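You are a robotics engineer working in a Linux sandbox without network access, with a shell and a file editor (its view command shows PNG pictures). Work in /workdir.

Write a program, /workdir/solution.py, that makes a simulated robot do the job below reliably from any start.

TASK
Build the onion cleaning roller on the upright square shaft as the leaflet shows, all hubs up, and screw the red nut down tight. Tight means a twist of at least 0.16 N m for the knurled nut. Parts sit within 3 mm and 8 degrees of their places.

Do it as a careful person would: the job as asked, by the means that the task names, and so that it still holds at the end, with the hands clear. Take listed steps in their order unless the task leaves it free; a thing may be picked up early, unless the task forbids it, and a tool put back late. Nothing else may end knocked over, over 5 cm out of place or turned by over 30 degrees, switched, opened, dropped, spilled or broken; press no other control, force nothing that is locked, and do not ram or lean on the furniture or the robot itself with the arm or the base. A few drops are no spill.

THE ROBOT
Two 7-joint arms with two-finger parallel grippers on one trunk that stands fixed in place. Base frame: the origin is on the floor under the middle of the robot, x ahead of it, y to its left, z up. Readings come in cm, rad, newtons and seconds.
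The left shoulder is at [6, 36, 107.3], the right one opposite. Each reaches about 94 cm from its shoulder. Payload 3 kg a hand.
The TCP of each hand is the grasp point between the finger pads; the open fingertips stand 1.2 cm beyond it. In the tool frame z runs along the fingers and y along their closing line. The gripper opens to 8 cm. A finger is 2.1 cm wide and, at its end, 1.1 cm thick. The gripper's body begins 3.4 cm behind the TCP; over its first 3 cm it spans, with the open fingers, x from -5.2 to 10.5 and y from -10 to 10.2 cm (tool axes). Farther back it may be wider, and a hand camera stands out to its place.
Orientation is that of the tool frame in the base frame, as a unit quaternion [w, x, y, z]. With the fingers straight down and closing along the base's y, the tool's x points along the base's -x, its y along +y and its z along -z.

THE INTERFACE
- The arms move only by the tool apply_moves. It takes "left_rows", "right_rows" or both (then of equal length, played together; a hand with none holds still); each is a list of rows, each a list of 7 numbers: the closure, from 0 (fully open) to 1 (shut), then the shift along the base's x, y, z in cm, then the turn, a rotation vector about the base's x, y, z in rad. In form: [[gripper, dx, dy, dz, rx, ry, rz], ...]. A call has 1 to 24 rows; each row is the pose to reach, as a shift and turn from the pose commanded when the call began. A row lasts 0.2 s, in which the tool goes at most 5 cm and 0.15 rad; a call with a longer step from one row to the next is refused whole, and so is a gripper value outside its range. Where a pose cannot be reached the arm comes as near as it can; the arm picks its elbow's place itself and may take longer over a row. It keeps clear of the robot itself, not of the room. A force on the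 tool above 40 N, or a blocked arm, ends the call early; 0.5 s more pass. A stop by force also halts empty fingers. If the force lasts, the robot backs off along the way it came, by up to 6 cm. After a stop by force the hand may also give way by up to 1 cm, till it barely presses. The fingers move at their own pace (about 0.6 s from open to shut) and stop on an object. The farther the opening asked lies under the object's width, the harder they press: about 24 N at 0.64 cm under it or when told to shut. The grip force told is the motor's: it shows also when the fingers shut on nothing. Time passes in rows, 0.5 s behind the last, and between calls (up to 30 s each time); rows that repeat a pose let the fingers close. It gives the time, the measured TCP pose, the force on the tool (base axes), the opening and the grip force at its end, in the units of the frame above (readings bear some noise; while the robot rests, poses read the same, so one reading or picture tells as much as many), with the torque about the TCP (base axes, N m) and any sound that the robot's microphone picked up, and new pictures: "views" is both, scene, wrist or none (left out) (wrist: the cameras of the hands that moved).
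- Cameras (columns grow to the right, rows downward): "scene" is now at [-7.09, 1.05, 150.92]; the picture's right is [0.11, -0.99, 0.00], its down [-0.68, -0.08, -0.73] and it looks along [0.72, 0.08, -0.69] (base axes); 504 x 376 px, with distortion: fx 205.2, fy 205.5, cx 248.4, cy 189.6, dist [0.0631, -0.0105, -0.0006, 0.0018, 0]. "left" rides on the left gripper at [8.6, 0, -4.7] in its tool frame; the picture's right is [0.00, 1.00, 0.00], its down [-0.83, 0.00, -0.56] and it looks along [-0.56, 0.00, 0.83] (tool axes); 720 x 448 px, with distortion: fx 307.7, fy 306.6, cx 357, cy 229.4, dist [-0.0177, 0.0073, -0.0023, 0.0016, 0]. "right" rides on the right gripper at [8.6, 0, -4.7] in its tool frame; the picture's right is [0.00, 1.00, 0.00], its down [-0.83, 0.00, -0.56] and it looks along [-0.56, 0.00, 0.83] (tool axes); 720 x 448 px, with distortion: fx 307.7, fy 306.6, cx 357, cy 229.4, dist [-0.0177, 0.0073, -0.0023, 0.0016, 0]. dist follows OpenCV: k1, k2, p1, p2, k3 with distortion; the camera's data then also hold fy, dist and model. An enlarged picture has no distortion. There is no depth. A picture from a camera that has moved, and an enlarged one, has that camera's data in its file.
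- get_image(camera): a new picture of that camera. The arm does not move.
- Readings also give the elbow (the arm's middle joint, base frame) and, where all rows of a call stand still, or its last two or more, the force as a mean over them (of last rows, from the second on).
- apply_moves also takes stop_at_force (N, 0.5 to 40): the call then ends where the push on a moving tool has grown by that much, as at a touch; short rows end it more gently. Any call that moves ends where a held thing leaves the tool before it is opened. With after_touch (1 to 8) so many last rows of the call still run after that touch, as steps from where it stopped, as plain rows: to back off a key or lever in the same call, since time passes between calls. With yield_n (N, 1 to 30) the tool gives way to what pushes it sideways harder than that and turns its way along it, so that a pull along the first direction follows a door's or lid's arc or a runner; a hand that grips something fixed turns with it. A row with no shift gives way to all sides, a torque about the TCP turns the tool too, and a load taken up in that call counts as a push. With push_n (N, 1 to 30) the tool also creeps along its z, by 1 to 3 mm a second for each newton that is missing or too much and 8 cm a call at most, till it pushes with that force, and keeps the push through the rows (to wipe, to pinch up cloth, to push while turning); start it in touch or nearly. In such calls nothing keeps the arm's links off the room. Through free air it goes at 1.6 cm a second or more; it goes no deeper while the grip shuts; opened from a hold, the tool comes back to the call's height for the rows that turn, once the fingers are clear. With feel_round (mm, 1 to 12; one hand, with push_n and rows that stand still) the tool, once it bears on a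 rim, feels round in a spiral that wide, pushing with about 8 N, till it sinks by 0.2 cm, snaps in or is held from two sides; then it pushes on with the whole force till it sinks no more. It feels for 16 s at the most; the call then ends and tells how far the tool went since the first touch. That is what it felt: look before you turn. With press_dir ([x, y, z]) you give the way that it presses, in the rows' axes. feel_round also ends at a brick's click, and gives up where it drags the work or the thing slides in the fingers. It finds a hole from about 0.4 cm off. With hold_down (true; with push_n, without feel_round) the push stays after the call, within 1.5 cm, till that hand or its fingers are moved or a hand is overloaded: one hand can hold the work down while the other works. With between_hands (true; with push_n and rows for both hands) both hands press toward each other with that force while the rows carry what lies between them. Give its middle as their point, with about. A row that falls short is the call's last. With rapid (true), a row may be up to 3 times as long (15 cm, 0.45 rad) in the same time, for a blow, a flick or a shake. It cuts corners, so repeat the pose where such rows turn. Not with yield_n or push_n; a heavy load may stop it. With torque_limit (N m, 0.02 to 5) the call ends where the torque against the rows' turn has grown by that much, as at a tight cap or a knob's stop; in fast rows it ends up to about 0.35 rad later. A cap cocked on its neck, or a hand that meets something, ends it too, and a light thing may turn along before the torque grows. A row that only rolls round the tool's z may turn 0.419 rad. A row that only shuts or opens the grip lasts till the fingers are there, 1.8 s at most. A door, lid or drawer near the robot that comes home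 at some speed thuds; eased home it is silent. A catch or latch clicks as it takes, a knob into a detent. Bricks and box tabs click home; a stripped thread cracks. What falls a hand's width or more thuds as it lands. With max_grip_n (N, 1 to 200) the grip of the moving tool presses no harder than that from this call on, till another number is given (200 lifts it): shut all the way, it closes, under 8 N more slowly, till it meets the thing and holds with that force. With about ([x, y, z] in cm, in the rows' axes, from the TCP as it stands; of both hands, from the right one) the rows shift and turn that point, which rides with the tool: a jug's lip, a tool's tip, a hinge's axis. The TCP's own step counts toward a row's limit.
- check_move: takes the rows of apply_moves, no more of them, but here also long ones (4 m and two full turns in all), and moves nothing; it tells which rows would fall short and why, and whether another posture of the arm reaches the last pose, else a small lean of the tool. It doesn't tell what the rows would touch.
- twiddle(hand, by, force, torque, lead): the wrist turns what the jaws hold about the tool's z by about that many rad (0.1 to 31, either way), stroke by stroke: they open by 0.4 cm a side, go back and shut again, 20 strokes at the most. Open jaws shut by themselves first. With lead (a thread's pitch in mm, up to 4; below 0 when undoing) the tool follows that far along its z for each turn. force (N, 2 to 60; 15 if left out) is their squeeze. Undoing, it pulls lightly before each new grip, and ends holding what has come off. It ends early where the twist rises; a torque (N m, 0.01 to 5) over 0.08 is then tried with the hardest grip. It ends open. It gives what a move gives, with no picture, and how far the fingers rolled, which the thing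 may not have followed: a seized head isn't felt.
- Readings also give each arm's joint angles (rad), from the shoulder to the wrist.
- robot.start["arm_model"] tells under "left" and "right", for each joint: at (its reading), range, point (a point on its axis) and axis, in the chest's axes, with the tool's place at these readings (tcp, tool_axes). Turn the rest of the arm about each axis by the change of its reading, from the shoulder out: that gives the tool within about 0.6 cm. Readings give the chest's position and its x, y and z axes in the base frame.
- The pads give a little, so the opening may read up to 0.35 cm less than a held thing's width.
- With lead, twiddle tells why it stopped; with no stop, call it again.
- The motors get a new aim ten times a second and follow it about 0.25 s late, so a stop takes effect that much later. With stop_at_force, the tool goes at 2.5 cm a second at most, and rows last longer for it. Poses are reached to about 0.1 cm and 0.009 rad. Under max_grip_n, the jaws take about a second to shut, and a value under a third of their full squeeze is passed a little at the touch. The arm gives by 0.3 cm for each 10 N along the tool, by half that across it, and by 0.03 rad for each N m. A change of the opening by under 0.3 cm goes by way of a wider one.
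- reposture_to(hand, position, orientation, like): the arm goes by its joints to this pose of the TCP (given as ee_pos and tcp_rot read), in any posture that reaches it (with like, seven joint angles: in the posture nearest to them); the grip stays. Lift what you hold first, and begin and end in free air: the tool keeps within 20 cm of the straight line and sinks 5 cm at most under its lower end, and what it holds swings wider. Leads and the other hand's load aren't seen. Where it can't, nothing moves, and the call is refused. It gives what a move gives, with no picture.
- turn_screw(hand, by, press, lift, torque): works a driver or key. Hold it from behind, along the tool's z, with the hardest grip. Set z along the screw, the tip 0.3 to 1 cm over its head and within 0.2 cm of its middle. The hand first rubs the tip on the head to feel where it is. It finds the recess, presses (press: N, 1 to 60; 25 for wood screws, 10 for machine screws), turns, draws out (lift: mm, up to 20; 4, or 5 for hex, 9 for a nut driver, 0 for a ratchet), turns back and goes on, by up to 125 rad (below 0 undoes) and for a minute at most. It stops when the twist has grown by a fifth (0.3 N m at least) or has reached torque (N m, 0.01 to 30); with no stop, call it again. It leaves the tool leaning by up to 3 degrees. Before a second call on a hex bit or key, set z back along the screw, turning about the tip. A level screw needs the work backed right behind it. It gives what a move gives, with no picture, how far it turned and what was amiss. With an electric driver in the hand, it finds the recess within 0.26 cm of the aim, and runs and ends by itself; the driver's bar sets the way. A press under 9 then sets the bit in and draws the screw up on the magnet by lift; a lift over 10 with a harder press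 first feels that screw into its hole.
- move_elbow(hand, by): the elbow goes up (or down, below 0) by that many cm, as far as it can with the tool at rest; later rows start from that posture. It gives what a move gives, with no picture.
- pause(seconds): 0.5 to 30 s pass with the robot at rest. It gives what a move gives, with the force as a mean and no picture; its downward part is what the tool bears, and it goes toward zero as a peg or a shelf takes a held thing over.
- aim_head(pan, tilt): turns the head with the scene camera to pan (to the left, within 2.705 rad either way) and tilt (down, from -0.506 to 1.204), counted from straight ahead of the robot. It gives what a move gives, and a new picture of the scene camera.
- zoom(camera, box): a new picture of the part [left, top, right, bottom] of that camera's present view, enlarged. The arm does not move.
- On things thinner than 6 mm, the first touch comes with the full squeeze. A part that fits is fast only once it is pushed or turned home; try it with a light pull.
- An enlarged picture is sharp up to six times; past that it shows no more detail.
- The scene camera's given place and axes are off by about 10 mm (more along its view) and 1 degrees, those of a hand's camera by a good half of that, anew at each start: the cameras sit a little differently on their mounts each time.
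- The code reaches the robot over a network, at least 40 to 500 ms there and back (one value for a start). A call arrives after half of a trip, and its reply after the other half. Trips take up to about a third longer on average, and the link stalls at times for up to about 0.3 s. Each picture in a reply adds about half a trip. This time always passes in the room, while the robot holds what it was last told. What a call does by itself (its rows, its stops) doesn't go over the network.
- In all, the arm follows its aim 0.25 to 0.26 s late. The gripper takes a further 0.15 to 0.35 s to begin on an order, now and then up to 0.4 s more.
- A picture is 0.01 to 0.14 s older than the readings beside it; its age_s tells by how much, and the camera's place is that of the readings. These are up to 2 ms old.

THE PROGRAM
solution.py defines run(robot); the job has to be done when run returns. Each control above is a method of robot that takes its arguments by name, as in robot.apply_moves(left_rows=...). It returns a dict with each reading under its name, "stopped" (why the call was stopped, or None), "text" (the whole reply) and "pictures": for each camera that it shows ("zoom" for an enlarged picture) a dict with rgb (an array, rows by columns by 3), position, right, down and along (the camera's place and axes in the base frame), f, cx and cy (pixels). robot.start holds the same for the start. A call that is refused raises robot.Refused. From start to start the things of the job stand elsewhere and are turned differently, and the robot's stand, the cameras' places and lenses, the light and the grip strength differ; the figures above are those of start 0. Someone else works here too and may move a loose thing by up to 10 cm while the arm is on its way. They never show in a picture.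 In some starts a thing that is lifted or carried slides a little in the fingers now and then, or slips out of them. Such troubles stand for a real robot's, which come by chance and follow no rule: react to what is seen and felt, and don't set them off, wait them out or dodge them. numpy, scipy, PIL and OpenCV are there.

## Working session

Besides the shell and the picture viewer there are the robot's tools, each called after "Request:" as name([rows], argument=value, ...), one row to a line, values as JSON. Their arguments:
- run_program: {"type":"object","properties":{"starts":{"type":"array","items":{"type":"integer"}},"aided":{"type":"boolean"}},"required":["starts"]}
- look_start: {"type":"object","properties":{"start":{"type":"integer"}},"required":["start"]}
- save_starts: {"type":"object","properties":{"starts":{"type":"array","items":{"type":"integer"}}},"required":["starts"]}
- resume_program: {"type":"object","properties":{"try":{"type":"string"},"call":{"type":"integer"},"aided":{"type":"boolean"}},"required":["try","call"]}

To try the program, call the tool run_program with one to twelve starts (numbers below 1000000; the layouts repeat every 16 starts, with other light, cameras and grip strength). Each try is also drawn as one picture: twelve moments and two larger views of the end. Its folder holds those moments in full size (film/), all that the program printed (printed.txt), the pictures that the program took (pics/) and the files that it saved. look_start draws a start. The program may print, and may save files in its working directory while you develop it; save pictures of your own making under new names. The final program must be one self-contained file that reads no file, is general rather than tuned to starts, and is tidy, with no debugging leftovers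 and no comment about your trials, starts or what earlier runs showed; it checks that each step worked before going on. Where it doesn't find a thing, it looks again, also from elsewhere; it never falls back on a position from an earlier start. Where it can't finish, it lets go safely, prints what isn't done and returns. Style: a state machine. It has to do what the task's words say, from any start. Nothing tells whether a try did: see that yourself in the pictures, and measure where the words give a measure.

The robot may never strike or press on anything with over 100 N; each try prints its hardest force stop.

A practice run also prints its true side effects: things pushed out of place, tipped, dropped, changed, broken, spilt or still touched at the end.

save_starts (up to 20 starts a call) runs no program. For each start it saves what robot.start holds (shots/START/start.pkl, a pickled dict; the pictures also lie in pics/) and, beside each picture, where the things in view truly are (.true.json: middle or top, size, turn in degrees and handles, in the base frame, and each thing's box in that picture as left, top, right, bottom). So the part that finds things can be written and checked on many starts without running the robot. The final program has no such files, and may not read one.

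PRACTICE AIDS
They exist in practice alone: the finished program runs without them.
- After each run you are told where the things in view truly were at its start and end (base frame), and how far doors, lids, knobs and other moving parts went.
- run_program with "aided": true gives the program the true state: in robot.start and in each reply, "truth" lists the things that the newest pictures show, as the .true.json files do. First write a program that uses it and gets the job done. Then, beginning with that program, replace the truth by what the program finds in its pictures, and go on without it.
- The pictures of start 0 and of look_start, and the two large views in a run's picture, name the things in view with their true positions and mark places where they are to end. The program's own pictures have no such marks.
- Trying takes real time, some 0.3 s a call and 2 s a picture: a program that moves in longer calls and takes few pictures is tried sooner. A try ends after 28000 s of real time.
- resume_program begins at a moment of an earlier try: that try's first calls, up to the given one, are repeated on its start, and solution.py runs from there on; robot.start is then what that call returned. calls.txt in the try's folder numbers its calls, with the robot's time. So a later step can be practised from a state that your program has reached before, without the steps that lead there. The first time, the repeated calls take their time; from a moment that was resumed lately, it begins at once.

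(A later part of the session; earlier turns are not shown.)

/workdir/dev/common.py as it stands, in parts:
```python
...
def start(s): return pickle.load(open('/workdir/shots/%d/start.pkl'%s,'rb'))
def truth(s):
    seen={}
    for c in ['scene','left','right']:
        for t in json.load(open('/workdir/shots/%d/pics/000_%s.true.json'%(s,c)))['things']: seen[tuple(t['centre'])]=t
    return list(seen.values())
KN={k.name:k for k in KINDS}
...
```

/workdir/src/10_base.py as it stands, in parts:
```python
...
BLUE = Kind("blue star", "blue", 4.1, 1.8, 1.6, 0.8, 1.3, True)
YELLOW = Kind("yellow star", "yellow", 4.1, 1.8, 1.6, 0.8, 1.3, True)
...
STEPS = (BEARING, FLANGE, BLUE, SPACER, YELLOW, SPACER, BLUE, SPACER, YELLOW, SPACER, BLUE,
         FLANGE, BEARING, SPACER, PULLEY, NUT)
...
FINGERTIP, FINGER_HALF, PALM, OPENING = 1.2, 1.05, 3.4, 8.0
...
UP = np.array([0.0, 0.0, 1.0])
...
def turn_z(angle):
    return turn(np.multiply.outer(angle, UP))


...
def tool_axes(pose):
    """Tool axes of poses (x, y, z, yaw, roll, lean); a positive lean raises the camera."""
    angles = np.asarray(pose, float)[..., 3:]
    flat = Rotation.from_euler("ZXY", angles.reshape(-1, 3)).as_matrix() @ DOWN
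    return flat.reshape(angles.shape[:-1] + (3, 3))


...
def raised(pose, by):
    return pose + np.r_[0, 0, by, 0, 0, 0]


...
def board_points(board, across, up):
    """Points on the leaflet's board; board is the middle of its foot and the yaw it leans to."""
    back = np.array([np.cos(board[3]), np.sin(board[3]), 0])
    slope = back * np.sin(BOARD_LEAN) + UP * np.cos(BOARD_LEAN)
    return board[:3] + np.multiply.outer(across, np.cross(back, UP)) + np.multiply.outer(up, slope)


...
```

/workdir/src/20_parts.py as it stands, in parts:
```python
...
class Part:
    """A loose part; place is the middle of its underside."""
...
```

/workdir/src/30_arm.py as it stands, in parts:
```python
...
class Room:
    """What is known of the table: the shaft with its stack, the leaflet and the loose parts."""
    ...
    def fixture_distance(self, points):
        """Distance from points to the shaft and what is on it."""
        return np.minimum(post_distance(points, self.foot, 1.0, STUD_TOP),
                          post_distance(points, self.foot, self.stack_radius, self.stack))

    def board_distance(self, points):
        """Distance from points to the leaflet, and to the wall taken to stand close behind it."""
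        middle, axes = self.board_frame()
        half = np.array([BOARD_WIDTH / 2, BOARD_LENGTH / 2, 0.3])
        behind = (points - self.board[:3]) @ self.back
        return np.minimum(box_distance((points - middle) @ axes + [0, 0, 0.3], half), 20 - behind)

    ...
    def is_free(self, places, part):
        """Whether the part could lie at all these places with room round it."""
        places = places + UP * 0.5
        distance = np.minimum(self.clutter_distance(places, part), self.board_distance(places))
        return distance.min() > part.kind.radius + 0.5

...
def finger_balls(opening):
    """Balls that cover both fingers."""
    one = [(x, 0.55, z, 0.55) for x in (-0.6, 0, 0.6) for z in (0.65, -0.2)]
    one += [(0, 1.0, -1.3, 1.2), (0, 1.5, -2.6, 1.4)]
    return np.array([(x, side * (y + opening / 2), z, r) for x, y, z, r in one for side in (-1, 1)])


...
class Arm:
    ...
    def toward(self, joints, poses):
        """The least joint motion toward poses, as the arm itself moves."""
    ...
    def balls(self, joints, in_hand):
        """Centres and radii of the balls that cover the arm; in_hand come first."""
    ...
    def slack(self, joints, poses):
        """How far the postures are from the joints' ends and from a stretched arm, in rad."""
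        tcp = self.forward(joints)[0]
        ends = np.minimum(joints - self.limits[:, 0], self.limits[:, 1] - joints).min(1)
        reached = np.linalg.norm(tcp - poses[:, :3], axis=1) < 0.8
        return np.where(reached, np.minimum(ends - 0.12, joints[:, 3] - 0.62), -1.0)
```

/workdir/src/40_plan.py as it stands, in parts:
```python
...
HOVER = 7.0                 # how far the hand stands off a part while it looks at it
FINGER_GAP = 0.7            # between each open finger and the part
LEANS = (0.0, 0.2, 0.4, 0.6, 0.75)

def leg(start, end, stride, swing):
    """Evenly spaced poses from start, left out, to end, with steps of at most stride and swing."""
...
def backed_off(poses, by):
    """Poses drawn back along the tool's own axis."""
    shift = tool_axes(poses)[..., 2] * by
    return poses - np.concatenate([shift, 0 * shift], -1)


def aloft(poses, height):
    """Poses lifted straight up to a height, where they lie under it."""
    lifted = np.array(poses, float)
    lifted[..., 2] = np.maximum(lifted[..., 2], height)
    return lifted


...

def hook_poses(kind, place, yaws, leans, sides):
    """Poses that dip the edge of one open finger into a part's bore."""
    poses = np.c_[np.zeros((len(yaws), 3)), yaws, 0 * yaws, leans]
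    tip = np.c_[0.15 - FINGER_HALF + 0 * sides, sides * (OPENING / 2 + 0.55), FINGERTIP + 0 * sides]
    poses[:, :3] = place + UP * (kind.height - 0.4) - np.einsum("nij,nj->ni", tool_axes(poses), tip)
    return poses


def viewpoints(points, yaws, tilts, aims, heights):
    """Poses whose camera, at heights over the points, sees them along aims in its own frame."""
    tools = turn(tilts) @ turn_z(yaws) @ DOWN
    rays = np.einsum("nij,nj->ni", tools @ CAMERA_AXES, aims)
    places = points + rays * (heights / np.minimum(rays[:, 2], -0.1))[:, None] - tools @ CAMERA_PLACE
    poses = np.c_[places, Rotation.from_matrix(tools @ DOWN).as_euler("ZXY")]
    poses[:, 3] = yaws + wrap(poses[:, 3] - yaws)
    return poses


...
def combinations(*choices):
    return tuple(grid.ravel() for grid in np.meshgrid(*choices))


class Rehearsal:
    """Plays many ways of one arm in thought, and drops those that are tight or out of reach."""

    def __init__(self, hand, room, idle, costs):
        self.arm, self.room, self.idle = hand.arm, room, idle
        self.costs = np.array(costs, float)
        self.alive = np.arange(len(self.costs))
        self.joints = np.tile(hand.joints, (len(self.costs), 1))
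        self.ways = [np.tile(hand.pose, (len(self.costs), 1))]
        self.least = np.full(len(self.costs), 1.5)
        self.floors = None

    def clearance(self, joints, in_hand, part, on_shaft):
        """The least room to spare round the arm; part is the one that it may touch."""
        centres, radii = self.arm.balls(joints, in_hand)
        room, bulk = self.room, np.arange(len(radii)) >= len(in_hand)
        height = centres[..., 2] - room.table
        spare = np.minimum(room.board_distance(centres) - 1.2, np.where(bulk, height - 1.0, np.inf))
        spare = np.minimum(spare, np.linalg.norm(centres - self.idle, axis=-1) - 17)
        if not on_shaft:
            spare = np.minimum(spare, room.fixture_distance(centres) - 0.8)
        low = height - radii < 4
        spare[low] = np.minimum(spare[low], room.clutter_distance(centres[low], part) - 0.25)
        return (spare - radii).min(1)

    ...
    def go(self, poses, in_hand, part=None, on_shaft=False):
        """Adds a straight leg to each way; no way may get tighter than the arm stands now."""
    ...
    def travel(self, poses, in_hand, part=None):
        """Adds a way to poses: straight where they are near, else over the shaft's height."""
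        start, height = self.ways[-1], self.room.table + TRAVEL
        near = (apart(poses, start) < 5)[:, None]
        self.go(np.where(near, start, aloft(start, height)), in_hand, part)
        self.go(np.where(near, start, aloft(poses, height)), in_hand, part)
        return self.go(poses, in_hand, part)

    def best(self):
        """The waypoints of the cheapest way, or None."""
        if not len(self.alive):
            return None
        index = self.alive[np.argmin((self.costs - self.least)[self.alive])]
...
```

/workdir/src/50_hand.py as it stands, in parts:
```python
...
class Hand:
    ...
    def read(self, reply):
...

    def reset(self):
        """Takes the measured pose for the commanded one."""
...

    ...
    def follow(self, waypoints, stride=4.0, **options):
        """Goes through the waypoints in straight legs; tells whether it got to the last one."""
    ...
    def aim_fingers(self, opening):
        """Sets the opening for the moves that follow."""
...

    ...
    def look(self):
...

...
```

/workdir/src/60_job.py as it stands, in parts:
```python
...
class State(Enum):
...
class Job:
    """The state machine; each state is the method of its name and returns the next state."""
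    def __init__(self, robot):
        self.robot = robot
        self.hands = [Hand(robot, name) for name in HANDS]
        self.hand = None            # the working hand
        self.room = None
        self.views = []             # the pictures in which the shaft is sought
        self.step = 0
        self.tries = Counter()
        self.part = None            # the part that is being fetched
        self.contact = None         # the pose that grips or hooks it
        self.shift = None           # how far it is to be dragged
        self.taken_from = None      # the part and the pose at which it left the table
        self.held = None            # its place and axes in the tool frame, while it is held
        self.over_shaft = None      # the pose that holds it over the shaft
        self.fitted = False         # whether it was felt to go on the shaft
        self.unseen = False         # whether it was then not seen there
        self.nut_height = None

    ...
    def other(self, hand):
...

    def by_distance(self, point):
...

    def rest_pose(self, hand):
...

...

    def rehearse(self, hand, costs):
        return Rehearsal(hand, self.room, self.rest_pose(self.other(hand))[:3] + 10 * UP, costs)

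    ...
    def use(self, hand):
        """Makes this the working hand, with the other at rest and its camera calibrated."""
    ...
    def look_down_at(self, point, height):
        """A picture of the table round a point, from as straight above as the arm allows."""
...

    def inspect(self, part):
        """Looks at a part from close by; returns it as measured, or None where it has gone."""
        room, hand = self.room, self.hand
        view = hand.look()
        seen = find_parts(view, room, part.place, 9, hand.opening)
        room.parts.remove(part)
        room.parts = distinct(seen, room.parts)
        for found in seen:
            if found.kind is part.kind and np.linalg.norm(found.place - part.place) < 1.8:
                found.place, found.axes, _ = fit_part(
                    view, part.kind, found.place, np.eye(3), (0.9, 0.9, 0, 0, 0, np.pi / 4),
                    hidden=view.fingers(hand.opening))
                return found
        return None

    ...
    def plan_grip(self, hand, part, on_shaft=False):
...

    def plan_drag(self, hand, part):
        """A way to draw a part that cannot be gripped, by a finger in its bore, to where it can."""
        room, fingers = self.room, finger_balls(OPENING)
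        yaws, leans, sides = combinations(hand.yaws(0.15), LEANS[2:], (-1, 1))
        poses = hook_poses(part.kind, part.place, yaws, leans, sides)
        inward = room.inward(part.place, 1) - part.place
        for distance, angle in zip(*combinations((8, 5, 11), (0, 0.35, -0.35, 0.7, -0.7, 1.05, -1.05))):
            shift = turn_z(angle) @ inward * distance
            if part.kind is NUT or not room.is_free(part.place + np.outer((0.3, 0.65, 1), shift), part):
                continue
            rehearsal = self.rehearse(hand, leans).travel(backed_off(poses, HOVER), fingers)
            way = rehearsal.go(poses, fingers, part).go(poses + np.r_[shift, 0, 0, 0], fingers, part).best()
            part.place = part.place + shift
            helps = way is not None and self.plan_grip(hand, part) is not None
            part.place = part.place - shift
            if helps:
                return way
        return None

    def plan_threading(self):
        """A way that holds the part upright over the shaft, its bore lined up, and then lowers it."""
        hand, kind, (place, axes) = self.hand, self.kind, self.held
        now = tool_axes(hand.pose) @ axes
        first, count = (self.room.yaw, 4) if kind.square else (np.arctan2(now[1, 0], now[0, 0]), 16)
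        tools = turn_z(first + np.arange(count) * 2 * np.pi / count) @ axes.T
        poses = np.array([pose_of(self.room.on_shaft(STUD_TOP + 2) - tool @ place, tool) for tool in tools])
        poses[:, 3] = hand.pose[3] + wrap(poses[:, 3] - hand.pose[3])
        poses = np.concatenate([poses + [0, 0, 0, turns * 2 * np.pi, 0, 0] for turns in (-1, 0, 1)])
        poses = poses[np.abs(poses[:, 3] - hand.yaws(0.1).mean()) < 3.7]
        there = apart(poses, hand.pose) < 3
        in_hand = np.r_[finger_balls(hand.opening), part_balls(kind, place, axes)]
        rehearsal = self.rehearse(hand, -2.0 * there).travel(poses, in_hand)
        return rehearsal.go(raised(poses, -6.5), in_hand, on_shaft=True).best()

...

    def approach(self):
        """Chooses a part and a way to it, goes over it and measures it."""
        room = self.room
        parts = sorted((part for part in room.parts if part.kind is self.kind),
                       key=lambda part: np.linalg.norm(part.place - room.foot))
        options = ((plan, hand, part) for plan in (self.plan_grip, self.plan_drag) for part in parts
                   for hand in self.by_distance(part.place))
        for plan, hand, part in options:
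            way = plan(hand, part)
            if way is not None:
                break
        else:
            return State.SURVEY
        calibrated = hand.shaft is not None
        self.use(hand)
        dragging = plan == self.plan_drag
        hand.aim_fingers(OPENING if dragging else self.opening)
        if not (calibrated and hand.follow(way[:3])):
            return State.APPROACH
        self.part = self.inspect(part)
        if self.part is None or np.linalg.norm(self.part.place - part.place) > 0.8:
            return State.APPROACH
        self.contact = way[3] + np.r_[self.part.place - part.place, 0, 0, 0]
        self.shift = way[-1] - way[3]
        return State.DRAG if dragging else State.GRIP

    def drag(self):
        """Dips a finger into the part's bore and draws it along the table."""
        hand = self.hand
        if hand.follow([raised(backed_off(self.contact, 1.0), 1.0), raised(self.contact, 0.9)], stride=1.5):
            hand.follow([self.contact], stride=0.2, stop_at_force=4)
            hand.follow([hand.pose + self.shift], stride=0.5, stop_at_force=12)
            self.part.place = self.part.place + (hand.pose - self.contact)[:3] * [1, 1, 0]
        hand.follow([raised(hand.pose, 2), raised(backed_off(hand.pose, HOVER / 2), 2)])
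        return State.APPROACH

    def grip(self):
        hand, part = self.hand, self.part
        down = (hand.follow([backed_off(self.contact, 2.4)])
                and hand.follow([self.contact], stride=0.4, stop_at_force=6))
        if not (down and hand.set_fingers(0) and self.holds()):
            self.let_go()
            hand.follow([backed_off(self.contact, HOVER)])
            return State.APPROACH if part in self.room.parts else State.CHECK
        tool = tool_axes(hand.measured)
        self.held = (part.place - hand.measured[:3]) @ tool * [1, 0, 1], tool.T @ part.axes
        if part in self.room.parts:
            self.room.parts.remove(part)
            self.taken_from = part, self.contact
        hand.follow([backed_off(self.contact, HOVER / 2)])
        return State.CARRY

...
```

```bash
cd /workdir/dev; cat > t16.py <<'E'
from common import *
L=pickle.load(open('/workdir/dev/layouts.pkl','rb'))
class R: pass
for s,kind,xy,step in [(14,YELLOW,(92.8,-43.6),8),(14,YELLOW,(90.2,-11.4),4),(8,YELLOW,(94.1,30.9),8)]:
    r=R(); r.start=start(s); job=Job(r); P,B=L[s]; P=P.copy(); P[2]=74; B=B.copy(); B[2]=74
    room=job.room=Room(P,B)
    job.step=step; room.stack=job.seat; room.stack_radius=4.1
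    p=Part(kind,np.r_[xy,74.]); room.parts=[p]
    h=job.by_distance(p.place)[0]; op=8
    for ang in (90,120,150,180,210,240):
        yaws,leans,sides=combinations(h.yaws(.1),(0,.2,.3,.4,.5,.6,.7,.8),(-1,1))
        poses=hook_poses(kind,p.place+turn_z(np.radians(ang))@[2.9,0,-0.8],yaws,leans,sides)
        J=np.tile(h.joints,(len(poses),1)); last=np.tile(h.pose,(len(poses),1)); minsl=np.ones(len(poses))
        hov=backed_off(poses,7)
        for w in (aloft(hov,104.4),hov,poses):
            for st in leg(last,w,3.5,.25):
                J=h.arm.toward(h.arm.toward(J,st),st); minsl=np.minimum(minsl,h.arm.slack(J,st))
            last=w
        sl=h.arm.slack(J,poses); c,rad=h.arm.balls(J,finger_balls(op))
        BD=room.board_distance(c)-rad; bd=BD.min(1); fx=(room.fixture_distance(c)-rad).min(1); tb=(c[:,16:,2]-74-rad[16:]).min(1)
        sc=np.minimum(np.minimum(minsl*10,bd-1.2),np.minimum(fx-.8,tb-1))
        print(s,kind.name,xy,h.name,ang,(sc>0).sum())
        for i in np.argsort(-sc)[:2]:
            if sc[i]>-6: print('    yaw %.1f side %d lean %.1f slack %.2f/%.2f board %.1f (ball %d) shaft %.1f table %.1f'%(yaws[i],sides[i],leans[i],minsl[i],sl[i],bd[i],BD[i].argmin(),fx[i],tb[i]),J[i])
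E
python3 t16.py
```

```text
14 yellow star (92.8, -43.6) right 90 0
    yaw 3.4 side 1 lean 0.4 slack 0.01/0.01 board 0.7 (ball 45) shaft 7.6 table 3.0 [-0.11  1.45  0.24  0.63 -0.15  0.69 -3.43]
    yaw 3.2 side 1 lean 0.5 slack 0.12/0.12 board 0.1 (ball 42) shaft 5.7 table 2.5 [-0.11  1.42  0.22  0.74 -0.27  0.5  -3.12]
14 yellow star (92.8, -43.6) right 120 0
    yaw 3.4 side 1 lean 0.3 slack 0.01/0.01 board 0.6 (ball 45) shaft 7.5 table 3.5 [-0.09  1.43  0.19  0.63 -0.13  0.8  -3.42]
    yaw 3.5 side 1 lean 0.3 slack -0.01/-0.01 board 0.1 (ball 45) shaft 8.0 table 3.5 [-0.11  1.39  0.2   0.71 -0.1   0.78 -3.54]
14 yellow star (92.8, -43.6) right 150 0
    yaw 3.3 side 1 lean 0.2 slack -0.14/-0.14 board 0.1 (ball 51) shaft 7.5 table 4.1 [-0.07  1.49  0.14  0.48 -0.12  0.98 -3.31]
    yaw 3.2 side 1 lean 0.3 slack 0.09/0.09 board -0.4 (ball 51) shaft 7.6 table 3.5 [-0.09  1.39  0.16  0.71 -0.17  0.76 -3.18]
14 yellow star (92.8, -43.6) right 180 0
    yaw 3.0 side 1 lean 0.3 slack -0.09/-0.09 board -1.3 (ball 51) shaft 7.8 table 3.5 [-0.08  1.48  0.14  0.53 -0.2   0.84 -2.97]
    yaw 3.4 side 1 lean 0.2 slack -0.09/-0.09 board -1.3 (ball 45) shaft 8.9 table 4.0 [-0.09  1.46  0.15  0.53 -0.1   0.96 -3.44]
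14 yellow star (92.8, -43.6) right 210 0
    yaw -2.4 side 1 lean 0.2 slack -0.28/-0.23 board -1.6 (ball 44) shaft 10.9 table 4.0 [-0.05  1.35 -0.09  0.71  0.29  0.96  2.18]
    yaw 2.7 side 1 lean 0.5 slack 0.05/0.05 board -1.8 (ball 39) shaft 6.3 table 2.5 [-0.07  1.44  0.08  0.67 -0.45  0.61 -2.47]
14 yellow star (92.8, -43.6) right 240 0
    yaw 3.5 side 1 lean 0.3 slack -0.10/-0.10 board -1.9 (ball 44) shaft 11.7 table 3.5 [-0.16  1.43  0.19  0.63 -0.06  0.83 -3.62]
    yaw 3.4 side 1 lean 0.4 slack 0.01/0.01 board -1.9 (ball 43) shaft 11.7 table 3.0 [-0.19  1.33  0.22  0.85 -0.08  0.59 -3.52]
14 yellow star (90.2, -11.4) right 90 9
    yaw 2.7 side -1 lean 0.6 slack 0.10/0.10 board 11.9 (ball 65) shaft 1.6 table 1.9 [ 0.27  1.4   0.12  0.72 -0.81  0.7  -1.88]
    yaw 3.7 side 1 lean 0.6 slack 0.08/0.08 board 9.8 (ball 65) shaft 1.6 table 1.9 [ 0.17  1.49  0.42  0.7  -0.41  0.42 -3.29]
14 yellow star (90.2, -11.4) right 120 28
    yaw 2.5 side -1 lean 0.5 slack 0.13/0.13 board 13.1 (ball 65) shaft 2.7 table 2.5 [ 0.29  1.36  0.12  0.75 -0.71  0.85 -1.77]
    yaw 2.6 side -1 lean 0.5 slack 0.19/0.19 board 12.9 (ball 65) shaft 1.9 table 2.5 [ 0.27  1.34  0.12  0.81 -0.71  0.77 -1.85]
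14 yellow star (90.2, -11.4) right 150 44
    yaw 2.4 side -1 lean 0.4 slack 0.19/0.19 board 13.4 (ball 65) shaft 2.5 table 3.0 [ 0.28  1.31  0.12  0.81 -0.6   0.9  -1.75]
    yaw 2.3 side -1 lean 0.5 slack 0.19/0.19 board 14.3 (ball 65) shaft 2.9 table 2.5 [ 0.31  1.32  0.11  0.81 -0.72  0.94 -1.56]
14 yellow star (90.2, -11.4) right 180 52
    yaw 2.2 side -1 lean 0.4 slack 0.19/0.19 board 13.8 (ball 65) shaft 2.6 table 3.0 [ 0.29  1.3   0.11  0.81 -0.59  0.98 -1.57]
    yaw 2.3 side -1 lean 0.3 slack 0.18/0.18 board 12.9 (ball 65) shaft 2.5 table 3.5 [ 0.25  1.31  0.12  0.8  -0.48  0.96 -1.76]
14 yellow star (90.2, -11.4) right 210 46
    yaw 2.1 side -1 lean 0.5 slack 0.14/0.14 board 13.9 (ball 65) shaft 3.1 table 2.5 [ 0.31  1.33  0.09  0.76 -0.68  1.05 -1.43]
    yaw 2.2 side -1 lean 0.4 slack 0.21/0.21 board 13.4 (ball 65) shaft 2.2 table 3.0 [ 0.27  1.3   0.1   0.83 -0.59  0.97 -1.58]
14 yellow star (90.2, -11.4) right 240 33
    yaw 2.2 side -1 lean 0.5 slack 0.15/0.15 board 13.1 (ball 65) shaft 2.2 table 2.5 [ 0.28  1.33  0.09  0.77 -0.69  0.98 -1.53]
    yaw 3.5 side 1 lean 0.4 slack 0.12/0.12 board 10.3 (ball 65) shaft 1.8 table 3.0 [ 0.18  1.41  0.29  0.74 -0.36  0.63 -3.07]
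8 yellow star (94.1, 30.9) left 90 27
    yaw -3.0 side 1 lean 0.6 slack 0.11/0.11 board 3.6 (ball 40) shaft 17.8 table 1.9 [-0.11  1.44  0.17  0.73 -0.45  0.4  -2.77]
    yaw -2.9 side 1 lean 0.6 slack 0.16/0.16 board 3.3 (ball 41) shaft 17.7 table 1.9 [-0.09  1.41  0.12  0.78 -0.52  0.4  -2.58]
8 yellow star (94.1, 30.9) left 120 52
    yaw -2.6 side 1 lean 0.4 slack 0.16/0.16 board 2.8 (ball 41) shaft 15.7 table 3.0 [-0.03  1.35  0.08  0.78 -0.42  0.7  -2.34]
    yaw -3.0 side 1 lean 0.5 slack 0.20/0.20 board 3.3 (ball 40) shaft 17.5 table 2.5 [-0.1   1.37  0.16  0.82 -0.38  0.48 -2.82]
8 yellow star (94.1, 30.9) left 150 69
    yaw -3.3 side 1 lean 0.5 slack 0.15/0.15 board 3.4 (ball 40) shaft 18.1 table 2.5 [-0.15  1.41  0.27  0.77 -0.24  0.49 -3.28]
    yaw -3.2 side 1 lean 0.5 slack 0.23/0.23 board 3.0 (ball 40) shaft 17.6 table 2.5 [-0.14  1.36  0.23  0.85 -0.29  0.45 -3.11]
8 yellow star (94.1, 30.9) left 180 34
    yaw 1.9 side -1 lean 0.5 slack 0.22/0.22 board 2.4 (ball 47) shaft 19.8 table 2.5 [ 0.03  1.29 -0.05  0.84  0.66  0.93  1.54]
    yaw -3.4 side 1 lean 0.5 slack 0.12/0.12 board 2.7 (ball 40) shaft 17.5 table 2.5 [-0.15  1.42  0.31  0.75 -0.21  0.52 -3.41]
8 yellow star (94.1, 30.9) left 210 19
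    yaw 1.9 side -1 lean 0.6 slack 0.21/0.21 board 2.6 (ball 47) shaft 20.1 table 1.9 [ 0.02  1.31 -0.03  0.83  0.76  0.93  1.47]
    yaw 2.0 side -1 lean 0.6 slack 0.28/0.30 board 2.1 (ball 47) shaft 19.0 table 1.9 [ 0.04  1.27 -0.03  0.92  0.79  0.83  1.52]
8 yellow star (94.1, 30.9) left 240 4
    yaw 1.9 side -1 lean 0.7 slack 0.07/0.07 board 2.2 (ball 47) shaft 20.0 table 1.3 [ 0.    1.4  -0.01  0.69  0.83  0.98  1.44]
    yaw 2.0 side -1 lean 0.7 slack 0.20/0.20 board 1.8 (ball 47) shaft 18.9 table 1.3 [ 0.03  1.33 -0.01  0.82  0.88  0.86  1.47]
```

```bash
cd /workdir/dev; cat > t16.py <<'E'
from common import *
L=pickle.load(open('/workdir/dev/layouts.pkl','rb'))
class R: pass
def corner_poses(point,yaws,rolls,leans):
    poses=np.c_[np.zeros((len(yaws),3)),yaws,rolls,leans]; T=tool_axes(poses)
    tip=np.c_[np.clip(-8*T[:,2,:2],-1,1),FINGERTIP+0*yaws]
    poses[:,:3]=point-np.einsum('nij,nj->ni',T,tip); return poses
for s,kind,xy,step in [(14,YELLOW,(92.8,-43.6),8),(14,YELLOW,(90.2,-11.4),4),(8,YELLOW,(94.1,30.9),8)]:
    r=R(); r.start=start(s); job=Job(r); P,B=L[s]; P=P.copy(); P[2]=74; B=B.copy(); B[2]=74
    room=job.room=Room(P,B)
    job.step=step; room.stack=job.seat; room.stack_radius=4.1
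    p=Part(kind,np.r_[xy,74.]); room.parts=[p]
    h=job.by_distance(p.place)[0]; op=0
    for ang in (90,120,150,180,210):
        yaws,rolls,leans=combinations(h.yaws(.15),(-.45,-.3,-.15,0,.15,.3,.45),(-.4,-.2,0,.2,.4,.6))
        poses=corner_poses(p.place+turn_z(np.radians(ang))@[2.9,0,0.6],yaws,rolls,leans)
        J=np.tile(h.joints,(len(poses),1)); last=np.tile(h.pose,(len(poses),1)); minsl=np.ones(len(poses))
        hov=backed_off(poses,7)
        for w in (aloft(hov,104.4),hov,poses):
            for st in leg(last,w,3.5,.25):
                J=h.arm.toward(h.arm.toward(J,st),st); minsl=np.minimum(minsl,h.arm.slack(J,st))
            last=w
        sl=h.arm.slack(J,poses); c,rad=h.arm.balls(J,finger_balls(op))
        BD=room.board_distance(c)-rad; bd=BD.min(1); fx=(room.fixture_distance(c)-rad).min(1); tb=(c[:,16:,2]-74-rad[16:]).min(1)
        sc=np.minimum(np.minimum(minsl*10,bd-1.2),np.minimum(fx-.8,tb-1))
        print(s,kind.name,xy,h.name,ang,(sc>0).sum())
        for i in np.argsort(-sc)[:3]:
            if sc[i]>-6: print('    yaw %.1f roll %.2f lean %.1f slack %.2f/%.2f board %.1f (ball %d) shaft %.1f table %.1f'%(yaws[i],rolls[i],leans[i],minsl[i],sl[i],bd[i],BD[i].argmin(),fx[i],tb[i]),J[i])
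E
python3 t16.py
```

```text
14 yellow star (92.8, -43.6) right 90 0
    yaw 1.1 roll -0.45 lean -0.2 slack -0.09/-0.09 board 0.6 (ball 49) shaft 7.4 table 1.1 [-0.07  1.52  0.07  0.53 -0.13  0.61 -1.09]
    yaw 1.2 roll -0.45 lean -0.2 slack -0.07/-0.07 board 0.2 (ball 37) shaft 8.5 table 1.1 [-0.09  1.51  0.11  0.55 -0.05  0.6  -1.32]
    yaw -1.9 roll 0.45 lean 0.2 slack -0.08/-0.08 board 0.0 (ball 44) shaft 7.5 table 1.1 [-0.    1.51 -0.15  0.54  0.28  0.61  1.74]
14 yellow star (92.8, -43.6) right 120 0
    yaw 1.2 roll -0.45 lean 0.0 slack 0.14/0.14 board -0.2 (ball 49) shaft 6.9 table 1.0 [-0.06  1.38  0.02  0.76 -0.28  0.59 -1.06]
    yaw 1.2 roll -0.45 lean -0.2 slack 0.23/0.23 board -0.3 (ball 34) shaft 8.7 table 1.1 [-0.11  1.35  0.1   0.85 -0.03  0.46 -1.33]
    yaw 1.1 roll -0.45 lean 0.0 slack 0.07/0.07 board -0.6 (ball 48) shaft 6.3 table 1.0 [-0.04  1.41  0.    0.69 -0.33  0.66 -0.86]
14 yellow star (92.8, -43.6) right 150 0
    yaw 0.9 roll -0.45 lean 0.0 slack 0.17/0.17 board -0.5 (ball 49) shaft 6.6 table 1.0 [-0.03  1.35 -0.03  0.79 -0.39  0.67 -0.67]
    yaw 1.1 roll -0.45 lean -0.2 slack 0.32/0.32 board -0.7 (ball 49) shaft 8.1 table 1.1 [-0.1   1.29  0.05  0.97 -0.11  0.4  -1.1 ]
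    yaw 0.6 roll -0.45 lean -0.2 slack 0.23/0.23 board -0.8 (ball 48) shaft 6.4 table 1.1 [-0.03  1.33 -0.04  0.85 -0.37  0.56 -0.41]
14 yellow star (92.8, -43.6) right 180 0
    yaw 0.6 roll -0.45 lean 0.0 slack -0.11/-0.11 board -0.7 (ball 48) shaft 6.5 table 1.0 [-0.02  1.49 -0.05  0.51 -0.4   0.91 -0.41]
    yaw 0.6 roll -0.30 lean -0.2 slack 0.09/0.09 board -0.8 (ball 49) shaft 9.5 table 2.4 [-0.07  1.39 -0.01  0.71 -0.14  0.7  -0.61]
    yaw 0.4 roll -0.45 lean -0.2 slack 0.19/0.19 board -0.8 (ball 49) shaft 7.0 table 1.1 [-0.03  1.34 -0.06  0.81 -0.41  0.63 -0.24]
14 yellow star (92.8, -43.6) right 210 0
    yaw 0.4 roll -0.45 lean -0.2 slack 0.12/0.12 board -1.0 (ball 49) shaft 8.0 table 1.1 [-0.05  1.38 -0.06  0.74 -0.38  0.65 -0.28]
    yaw 0.6 roll -0.45 lean -0.2 slack 0.21/0.21 board -1.1 (ball 34) shaft 8.5 table 1.1 [-0.07  1.34 -0.04  0.83 -0.33  0.55 -0.46]
    yaw 3.8 roll 0.45 lean 0.2 slack -0.10/-0.03 board -1.2 (ball 22) shaft 9.0 table 1.1 [-0.12  1.35  0.07  0.82 -0.49  0.57 -3.56]
14 yellow star (90.2, -11.4) right 90 0
    yaw -2.1 roll 0.45 lean 0.6 slack -0.01/-0.01 board 11.2 (ball 65) shaft 0.6 table 0.5 [ 0.34  1.53 -0.03  0.61  0.41  0.29  1.96]
    yaw 3.1 roll -0.45 lean 0.6 slack -0.01/-0.01 board 7.9 (ball 65) shaft 0.4 table 0.5 [ 0.11  1.58  0.53  0.61 -0.36  0.33 -2.78]
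    yaw -1.9 roll 0.45 lean 0.6 slack -0.07/-0.07 board 10.2 (ball 65) shaft 1.6 table 0.5 [0.3  1.55 0.04 0.55 0.51 0.39 1.69]
14 yellow star (90.2, -11.4) right 120 11
    yaw 3.0 roll -0.15 lean 0.6 slack 0.09/0.09 board 10.5 (ball 65) shaft 1.3 table 1.9 [ 0.23  1.45  0.21  0.71 -0.68  0.45 -2.22]
    yaw 3.1 roll 0.00 lean 0.6 slack 0.10/0.10 board 10.7 (ball 65) shaft 1.3 table 2.0 [ 0.23  1.44  0.2   0.72 -0.7   0.48 -2.4 ]
    yaw 3.1 roll 0.15 lean 0.6 slack 0.04/0.04 board 11.2 (ball 65) shaft 1.8 table 1.9 [ 0.26  1.45  0.17  0.66 -0.8   0.59 -2.38]
14 yellow star (90.2, -11.4) right 150 64
    yaw 2.5 roll -0.30 lean 0.4 slack 0.12/0.12 board 11.1 (ball 65) shaft 1.9 table 2.2 [ 0.23  1.4   0.19  0.74 -0.54  0.57 -1.88]
    yaw 3.8 roll 0.30 lean 0.4 slack 0.12/0.12 board 10.8 (ball 65) shaft 1.7 table 2.2 [ 0.21  1.4   0.23  0.74 -0.61  0.58 -3.18]
    yaw 2.9 roll 0.00 lean 0.6 slack 0.16/0.16 board 12.4 (ball 65) shaft 1.7 table 2.0 [ 0.27  1.38  0.13  0.78 -0.82  0.61 -1.99]
14 yellow star (90.2, -11.4) right 180 61
    yaw 2.9 roll -0.15 lean 0.4 slack 0.13/0.13 board 10.9 (ball 65) shaft 2.0 table 3.0 [ 0.21  1.39  0.21  0.75 -0.47  0.63 -2.28]
    yaw 3.3 roll 0.15 lean 0.4 slack 0.11/0.11 board 11.1 (ball 65) shaft 2.0 table 3.0 [ 0.22  1.39  0.19  0.73 -0.56  0.7  -2.73]
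    yaw 2.2 roll -0.30 lean 0.4 slack 0.11/0.11 board 11.9 (ball 65) shaft 2.1 table 2.2 [ 0.26  1.39  0.14  0.73 -0.63  0.68 -1.5 ]
14 yellow star (90.2, -11.4) right 210 41
    yaw 2.2 roll -0.30 lean 0.4 slack 0.13/0.13 board 11.4 (ball 65) shaft 1.5 table 2.2 [ 0.24  1.38  0.13  0.75 -0.62  0.66 -1.52]
    yaw 2.7 roll -0.15 lean 0.4 slack 0.07/0.07 board 10.6 (ball 65) shaft 1.6 table 3.0 [ 0.22  1.41  0.18  0.69 -0.5   0.69 -2.12]
    yaw -0.9 roll 0.30 lean -0.4 slack 0.14/0.14 board 13.0 (ball 65) shaft 1.9 table 1.6 [ 0.32  1.37 -0.04  0.76 -0.4   0.63  1.56]
8 yellow star (94.1, 30.9) left 90 1
    yaw -3.6 roll -0.30 lean 0.6 slack 0.02/0.02 board 1.6 (ball 40) shaft 15.5 table 1.8 [-0.12  1.52  0.32  0.64 -0.48  0.36 -3.51]
    yaw -3.1 roll 0.30 lean 0.6 slack -0.03/-0.03 board 0.9 (ball 40) shaft 17.2 table 1.8 [-0.15  1.55  0.46  0.59 -0.14  0.46 -3.23]
    yaw -2.2 roll 0.45 lean 0.6 slack 0.01/0.01 board 1.4 (ball 42) shaft 15.2 table 0.5 [ 0.01  1.5   0.03  0.63 -0.69  0.39 -1.54]
8 yellow star (94.1, 30.9) left 120 12
    yaw 2.2 roll -0.30 lean 0.6 slack 0.12/0.12 board 2.4 (ball 47) shaft 18.0 table 1.8 [ 0.05  1.42 -0.08  0.74  0.77  0.48  1.62]
    yaw -3.6 roll -0.30 lean 0.6 slack 0.11/0.11 board 2.0 (ball 40) shaft 16.0 table 1.8 [-0.14  1.4   0.27  0.87 -0.51  0.25 -3.42]
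    yaw 2.4 roll -0.30 lean 0.6 slack 0.08/0.15 board 2.6 (ball 47) shaft 15.8 table 1.8 [ 0.08  1.39 -0.1   0.8   0.71  0.37  1.81]
8 yellow star (94.1, 30.9) left 150 41
    yaw -3.4 roll 0.00 lean 0.6 slack 0.10/0.10 board 2.2 (ball 40) shaft 15.2 table 2.0 [-0.18  1.35  0.35  0.96 -0.24  0.3  -3.43]
    yaw -3.6 roll -0.30 lean 0.6 slack 0.14/0.18 board 2.2 (ball 47) shaft 15.8 table 1.8 [-0.12  1.33  0.23  0.98 -0.53  0.2  -3.35]
    yaw 2.2 roll -0.15 lean 0.6 slack 0.08/0.08 board 2.4 (ball 47) shaft 19.5 table 1.9 [ 0.03  1.42 -0.08  0.7   0.76  0.64  1.71]
8 yellow star (94.1, 30.9) left 180 35
    yaw -3.4 roll 0.00 lean 0.6 slack 0.14/0.14 board 2.2 (ball 37) shaft 14.0 table 2.0 [-0.16  1.33  0.34  1.   -0.26  0.28 -3.39]
    yaw -3.3 roll 0.30 lean 0.6 slack 0.10/0.11 board 2.5 (ball 40) shaft 15.6 table 1.8 [-0.23  1.36  0.48  0.99 -0.03  0.32 -3.42]
    yaw -3.3 roll 0.15 lean 0.6 slack 0.27/0.27 board 1.8 (ball 37) shaft 13.6 table 1.9 [-0.17  1.33  0.37  1.01 -0.19  0.27 -3.26]
8 yellow star (94.1, 30.9) left 210 6
    yaw -3.3 roll 0.30 lean 0.6 slack 0.15/0.15 board 1.7 (ball 37) shaft 14.4 table 1.8 [-0.2   1.38  0.49  0.94 -0.07  0.34 -3.38]
    yaw -3.4 roll 0.15 lean 0.6 slack 0.03/0.03 board 2.0 (ball 37) shaft 13.7 table 1.9 [-0.18  1.37  0.44  0.94 -0.13  0.36 -3.49]
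    yaw -3.4 roll 0.00 lean 0.6 slack 0.17/0.17 board 1.5 (ball 37) shaft 12.9 table 2.0 [-0.14  1.36  0.35  0.95 -0.29  0.31 -3.36]
```

```bash
cd /workdir && python3 - <<'E'
p='src/40_plan.py'; s=open(p).read()
a=s.index("def hook_poses"); b=s.index("def viewpoints")
s=s[:a]+'''def drag_point(part, direction):
    """Where a fingertip draws a part along: on a star's foremost arm, else in the bore."""
    if part.kind not in (BLUE, YELLOW):
        return part.place + UP * (part.kind.height - 0.4)
    arms = turn_z(np.arange(8) * np.pi / 4) @ [2.85, -2.0, part.kind.shoulder - 0.2] @ part.axes.T
    return part.place + arms[np.argmax(arms @ direction)]


def touch_poses(point, yaws, leans, sides):
    """Poses that set the edge of one open finger on a point."""
    poses = np.c_[np.zeros((len(yaws), 3)), yaws, 0 * yaws, leans]
    tip = np.c_[0.15 - FINGER_HALF + 0 * sides, sides * (OPENING / 2 + 0.55), FINGERTIP + 0 * sides]
    poses[:, :3] = point - np.einsum("nij,nj->ni", tool_axes(poses), tip)
    return poses


'''+s[b:]
s=s.replace("LEANS = (0.0, 0.2, 0.4, 0.6, 0.75)","LEANS = (0.0, 0.15, 0.3, 0.45, 0.6, 0.75)")
s=s.replace("        self.floors = None\n","        self.floors = None\n        self.board_gap = 1.2\n").replace("room.board_distance(centres) - 1.2,","room.board_distance(centres) - self.board_gap,")
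open(p,'w').write(s)

p='src/60_job.py'; s=open(p).read()
a=s.index("    def plan_drag"); b=s.index("    def plan_threading")
s=s[:a]+'''    def plan_drag(self, hand, part):
        """A way to draw a part toward the table's middle; at best to where it can be gripped."""
        room, fingers, ways = self.room, finger_balls(OPENING), []
        yaws, leans, sides = combinations(hand.yaws(0.1), (0.25, 0.35, 0.45, 0.55, 0.65), (-1, 1))
        inward = room.inward(part.place, 1) - part.place
        for distance, angle in zip(*combinations((8, 5), (0, 0.35, -0.35, 0.7, -0.7, 1.05, -1.05))):
            shift = turn_z(angle) @ inward * distance
            if not room.is_free(part.place + np.outer((0.3, 0.65, 1), shift), part):
                continue
            poses = touch_poses(drag_point(part, shift), yaws, leans, sides)
            rehearsal = self.rehearse(hand, leans).travel(backed_off(raised(poses, 1), HOVER), fingers)
            rehearsal.board_gap = 0.4       # from here on the hand feels its way
            for pose in (raised(poses, 1), poses, poses + np.r_[shift, 0, 0, 0]):
                rehearsal.go(pose, fingers, part)
            if rehearsal.best() is None:
                continue
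            ways.append(rehearsal.best())
            part.place = part.place + shift
            helps = self.plan_grip(hand, part) is not None
            part.place = part.place - shift
            if helps:
                return ways[-1]
        return ways[0] if ways else None

'''+s[b:]
a=s.index("    def approach(self)"); b=s.index("    def grip(self)")
s=s[:a]+'''    def approach(self):
        """Chooses a part and a way to it, goes over it and measures it."""
        parts = sorted((part for part in self.room.parts if part.kind is self.kind),
                       key=lambda part: np.linalg.norm(part.place - self.room.foot))
        for part, hand in ((part, hand) for part in parts for hand in self.by_distance(part.place)):
            way = self.plan_grip(hand, part)
            if way is not None:
                break
        else:
            self.part = parts[self.tries[State.SURVEY] % len(parts)] if parts else None
            return State.DRAG if parts else State.SURVEY
        calibrated = hand.shaft is not None
        self.use(hand)
        hand.aim_fingers(self.opening)
        if not (calibrated and hand.follow(way[:3])):
            return State.APPROACH
        self.part = self.inspect(part, hand.look())
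        if self.part is None or np.linalg.norm(self.part.place - part.place) > 0.8:
            return State.APPROACH
        self.contact = way[3] + np.r_[self.part.place - part.place, 0, 0, 0]
        return State.GRIP

    def drag(self):
        """Presses a fingertip on a part that cannot be gripped where it lies, and draws it nearer."""
        self.use(self.by_distance(self.part.place)[0])
        hand, part = self.hand, self.inspect(self.part, self.look_down_at(self.part.place, 34))
        if part is None:
            return State.APPROACH
        way = self.plan_drag(hand, part)
        if way is None:
            return State.SURVEY
        hover, above, touch, end = way[2:]
        if hand.follow(way[:3]) and hand.follow([above], stride=0.5, stop_at_force=5):
            hand.follow([touch], stride=0.15, stop_at_force=3)
            hand.follow([hand.pose + end - touch], stride=0.5, push_n=4, press_dir=[0, 0, -1])
            hand.reset()
            part.place = part.place + (hand.pose - touch)[:3] * [1, 1, 0]
            hover = hand.pose + hover - touch
            hand.follow([raised(hand.pose, 1.5)])
        hand.follow([hover])
        return State.APPROACH

'''+s[b:]
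s=s.replace('''    def inspect(self, part):
        """Looks at a part from close by; returns it as measured, or None where it has gone."""
        room, hand = self.room, self.hand
        view = hand.look()
''','''    def inspect(self, part, view):
        """The part as measured in a near picture, or None where it has gone."""
        room, hand = self.room, self.hand
''')
s=s.replace("        self.shift = None           # how far it is to be dragged\n","").replace("grips or hooks it","grips it")
open(p,'w').write(s)
E
cat > dev/t4.py <<'E'
from common import *
L=pickle.load(open('/workdir/dev/layouts.pkl','rb'))
class R: pass
for s in map(int,sys.argv[1:]):
    r=R(); r.start=start(s); job=Job(r); P,B=L[s]; P=P.copy(); P[2]=74; B=B.copy(); B[2]=74
    room=job.room=Room(P,B)
    room.parts=[Part(KN[t['name']],np.r_[t['centre'][:2],74.],axes=turn_z(np.radians(t['yaw']))) for t in truth(s)]
    line=[]; t0=time.time()
    for step,kind in enumerate(STEPS):
        job.step=step; room.stack=job.seat; room.stack_radius=4.1 if step>2 else 2.9
        for k in range(4):
            parts=sorted((p for p in room.parts if p.kind is kind),key=lambda p:np.linalg.norm(p.place-room.foot))
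            if not parts: line.append('(%s unseen)'%kind.name); p=None; break
            for h,p in ((h,p) for p in parts for h in job.by_distance(p.place)):
                res=job.plan_grip(h,p)
                if res: break
            if res:
                if res[-1][5]>0.1 or np.sign(h.arm.shoulder[1])!=np.sign(p.place[1]-P[1]): line.append('%s%s:%.1f/%.2f'%(h.name[0],p.place[:2].round().astype(int).tolist(),res[-1][3],res[-1][5]))
                break
            p=parts[0]; h=job.by_distance(p.place)[0]; t1=time.time(); res=job.plan_drag(h,p)
            if not res: line.append('**FAIL %s %s**'%(kind.name,p.place[:2])); break
            line.append('DRAG %s%s:%.1f/%.2f by %s (%.0fs)'%(h.name[0],p.place[:2].round().astype(int).tolist(),res[-1][3],res[-1][5],(res[-1]-res[-2])[:2],time.time()-t1)); p.place=p.place+(res[-1]-res[-2])[:3]
        if p: room.parts.remove(p)
    print(s,round(time.time()-t0),' '.join(line),flush=True)
E
cd dev; python3 t4.py 14 & python3 t4.py 8; wait
```

```text
8 22 r[80, -8]:2.5/0.30 DRAG l[94, 31]:1.9/0.35 by [-7.71 -2.13] (5s) l[86, 29]:1.9/0.45 r[90, -26]:3.4/0.45
14 25 r[78, -14]:-1.2/0.45 r[54, -15]:2.1/0.15 DRAG r[90, -11]:-1.5/0.55 by [-3.36 -3.7 ] (6s) r[87, -15]:2.7/0.30 r[48, -11]:0.6/0.00 r[81, -29]:-1.2/0.15 r[41, -8]:0.8/0.00 **FAIL yellow star [ 92.8 -43.6]** r[37, -18]:0.4/0.15 r[92, -25]:3.6/0.45 r[44, -27]:0.6/0.15 r[32, -11]:0.8/0.15 r[34, -38]:-0.1/0.30 r[36, -26]:0.3/0.45
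```

```bash
cd /workdir/dev; cat > t16.py <<'E'
from common import *
L=pickle.load(open('/workdir/dev/layouts.pkl','rb'))
class R: pass
s,kind,xy,step=(14,YELLOW,(92.8,-43.6),8)
r=R(); r.start=start(s); job=Job(r); P,B=L[s]; P=P.copy(); P[2]=74; B=B.copy(); B[2]=74
room=job.room=Room(P,B)
job.step=step; room.stack=job.seat; room.stack_radius=4.1
t=[t for t in truth(s) if t['centre'][0]==92.8][0]
p=Part(kind,np.r_[xy,74.],axes=turn_z(np.radians(t['yaw']))); room.parts=[p,Part(BLUE,np.r_[91.9,-25.3,74])]
h=job.by_distance(p.place)[0]; op=8
inward=room.inward(p.place,1)-p.place
for a in (0,-.35,-.7,-1.05,-1.3):
    sh=turn_z(a)@inward*8; print(a,sh,room.is_free(p.place+np.outer((.3,.65,1),sh),p),drag_point(p,sh)-p.place)
print(board_points(B,-21,0),board_points(B,21,0))
for k in range(8):
    pt=p.place+p.axes@turn_z(k*np.pi/4)@[2.85,-2,0.6]
    if pt[1]<p.place[1]: continue
    yaws,leans,sides=combinations(h.yaws(.05),(.2,.25,.3,.35,.4,.45,.5,.55,.6),(-1,1))
    poses=touch_poses(pt,yaws,leans,sides)
    J=np.tile(h.joints,(len(poses),1)); last=np.tile(h.pose,(len(poses),1)); minsl=np.ones(len(poses)); minb=np.ones(len(poses))*9
    hov=backed_off(raised(poses,1),7)
    for w in (aloft(hov,104.4),hov,poses):
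        for st in leg(last,w,3.5,.25):
            J=h.arm.toward(h.arm.toward(J,st),st); minsl=np.minimum(minsl,h.arm.slack(J,st))
            c,rad=h.arm.balls(J,finger_balls(op)); minb=np.minimum(minb,(room.board_distance(c)-rad).min(1))
        last=w
        if w is hov: hb=minb.copy()
    sl=h.arm.slack(J,poses); 
    BD=room.board_distance(c)-rad; bd=BD.min(1); fx=(room.fixture_distance(c)-rad).min(1); tb=(c[:,16:,2]-74-rad[16:]).min(1)
    sc=np.minimum(np.minimum(minsl*6,minb-.4),np.minimum(fx-.8,tb-1))
    print(pt-p.place,(sc>0).sum())
    for i in np.argsort(-sc)[:3]:
        if sc[i]>-6: print('    yaw %.2f side %d lean %.2f slack %.2f/%.2f board hover %.1f min %.1f end %.1f (ball %d) shaft %.1f table %.1f'%(yaws[i],sides[i],leans[i],minsl[i],sl[i],hb[i],minb[i],bd[i],BD[i].argmin(),fx[i],tb[i]),J[i])
E
python3 t16.py
```

```text
0 [-6.81  4.2   0.  ] False [-2.88  1.95  0.6 ]
-0.35 [-4.96  6.28  0.  ] False [-2.88  1.95  0.6 ]
-0.7 [-2.51  7.6   0.  ] True [-0.66  3.42  0.6 ]
-1.05 [0.25 8.   0.  ] True [-0.66  3.42  0.6 ]
-1.3 [2.22 7.69 0.  ] True [1.95 2.88 0.6 ]
[ 86.44 -38.65  74.  ] [ 44.56 -35.35  74.  ]
[-2.88  1.95  0.6 ] 0
    yaw 3.30 side 1 lean 0.25 slack 0.08/0.08 board hover 0.4 min 0.2 end 0.2 (ball 51) shaft 7.4 table 3.7 [-0.09  1.38  0.16  0.7  -0.13  0.82 -3.3 ]
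    yaw 3.45 side 1 lean 0.20 slack 0.00/0.00 board hover 1.6 min 0.1 end 0.1 (ball 45) shaft 7.7 table 4.0 [-0.08  1.41  0.16  0.62 -0.1   0.92 -3.47]
    yaw 3.35 side 1 lean 0.25 slack 0.12/0.12 board hover 0.6 min 0.1 end 0.1 (ball 51) shaft 7.6 table 3.7 [-0.09  1.36  0.16  0.74 -0.12  0.81 -3.35]
[3.42 0.66 0.6 ] 0
[1.95 2.88 0.6 ] 0
    yaw 3.45 side 1 lean 0.55 slack -0.02/-0.02 board hover 0.2 min 0.1 end 0.3 (ball 51) shaft 7.9 table 2.2 [-0.15  1.51  0.34  0.61 -0.15  0.54 -3.55]
    yaw 3.40 side 1 lean 0.55 slack -0.05/-0.05 board hover 0.3 min 0.2 end 0.3 (ball 51) shaft 7.2 table 2.2 [-0.13  1.53  0.33  0.57 -0.18  0.54 -3.47]
    yaw 3.25 side 1 lean 0.60 slack -0.06/-0.06 board hover -0.0 min -0.2 end -0.1 (ball 51) shaft 5.3 table 1.9 [-0.11  1.55  0.3   0.56 -0.29  0.47 -3.23]
[-0.66  3.42  0.6 ] 7
    yaw 3.30 side 1 lean 0.40 slack 0.09/0.09 board hover 1.0 min 0.8 end 0.9 (ball 51) shaft 6.8 table 3.0 [-0.1   1.41  0.22  0.71 -0.19  0.64 -3.28]
    yaw 3.35 side 1 lean 0.40 slack 0.13/0.13 board hover 1.1 min 0.8 end 0.8 (ball 51) shaft 7.1 table 3.0 [-0.11  1.39  0.22  0.75 -0.17  0.63 -3.34]
    yaw 3.40 side 1 lean 0.40 slack 0.11/0.11 board hover 1.2 min 0.7 end 0.7 (ball 51) shaft 7.4 table 3.0 [-0.12  1.38  0.23  0.78 -0.15  0.62 -3.41]
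```

```bash
cd /workdir && python3 - <<'E'
p='src/40_plan.py'; s=open(p).read()
s=s.replace("        self.board_gap = 1.2\n","").replace("    def __init__(self, hand, room, idle, costs):\n        self.arm, self.room, self.idle = hand.arm, room, idle","    def __init__(self, hand, room, idle, costs, board_gap):\n        self.arm, self.room, self.idle, self.board_gap = hand.arm, room, idle, board_gap")
open(p,'w').write(s)
p='src/60_job.py'; s=open(p).read()
s=s.replace('''    def rehearse(self, hand, costs):
        return Rehearsal(hand, self.room, self.rest_pose(self.other(hand))[:3] + 10 * UP, costs)''','''    def rehearse(self, hand, costs, board_gap=1.2):
        idle = self.rest_pose(self.other(hand))[:3] + 10 * UP
        return Rehearsal(hand, self.room, idle, costs, board_gap)''')
s=s.replace('''            rehearsal = self.rehearse(hand, leans).travel(backed_off(raised(poses, 1), HOVER), fingers)
            rehearsal.board_gap = 0.4       # from here on the hand feels its way
''','''            rehearsal = self.rehearse(hand, leans, board_gap=0.3)     # the hand will feel its way down
            rehearsal.travel(backed_off(raised(poses, 1), HOVER), fingers)
''').replace("(0.25, 0.35, 0.45, 0.55, 0.65)","(0.2, 0.3, 0.4, 0.5, 0.6, 0.7)")
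s=s.replace("        if hand.follow(way[:3]) and hand.follow([above], stride=0.5, stop_at_force=5):\n","        if hand.follow(way[:2]) and all(hand.follow([pose], 0.5, stop_at_force=6) for pose in (hover, above)):\n")
s=s.replace('''            hand.follow([raised(hand.pose, 1.5)])
        hand.follow([hover])
''','''            hand.follow([raised(hand.pose, 1.5), hover])
        else:
            hand.follow([aloft(hover, hand.pose[2])], stride=1.0)
''').replace('''            hover = hand.pose + hover - touch
            hand.follow([raised(hand.pose, 1.5), hover])''','''            hand.follow([raised(hand.pose, 1.5), hand.pose + hover - touch])''')
open(p,'w').write(s)
E
cd dev; python3 t4.py 14 & python3 t4.py 15; wait
```

```text
15 14 l[69, 3]:1.1/0.00 l[80, 8]:-2.1/0.45 l[75, 25]:-2.5/0.15 l[61, 4]:0.3/0.00 l[90, 44]:2.4/0.60 r[78, -5]:2.4/0.15 r[86, -18]:3.0/0.30
14 32 r[78, -14]:-1.2/0.45 r[54, -15]:2.1/0.15 DRAG r[90, -11]:-1.5/0.60 by [-3.36 -3.7 ] (8s) r[87, -15]:2.7/0.30 r[48, -11]:0.6/0.00 r[81, -29]:-1.2/0.15 r[41, -8]:0.8/0.00 **FAIL yellow star [ 92.8 -43.6]** r[37, -18]:0.4/0.15 r[92, -25]:3.6/0.45 r[44, -27]:0.6/0.15 r[32, -11]:0.8/0.15 r[34, -38]:-0.1/0.30 r[36, -26]:0.3/0.45
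```

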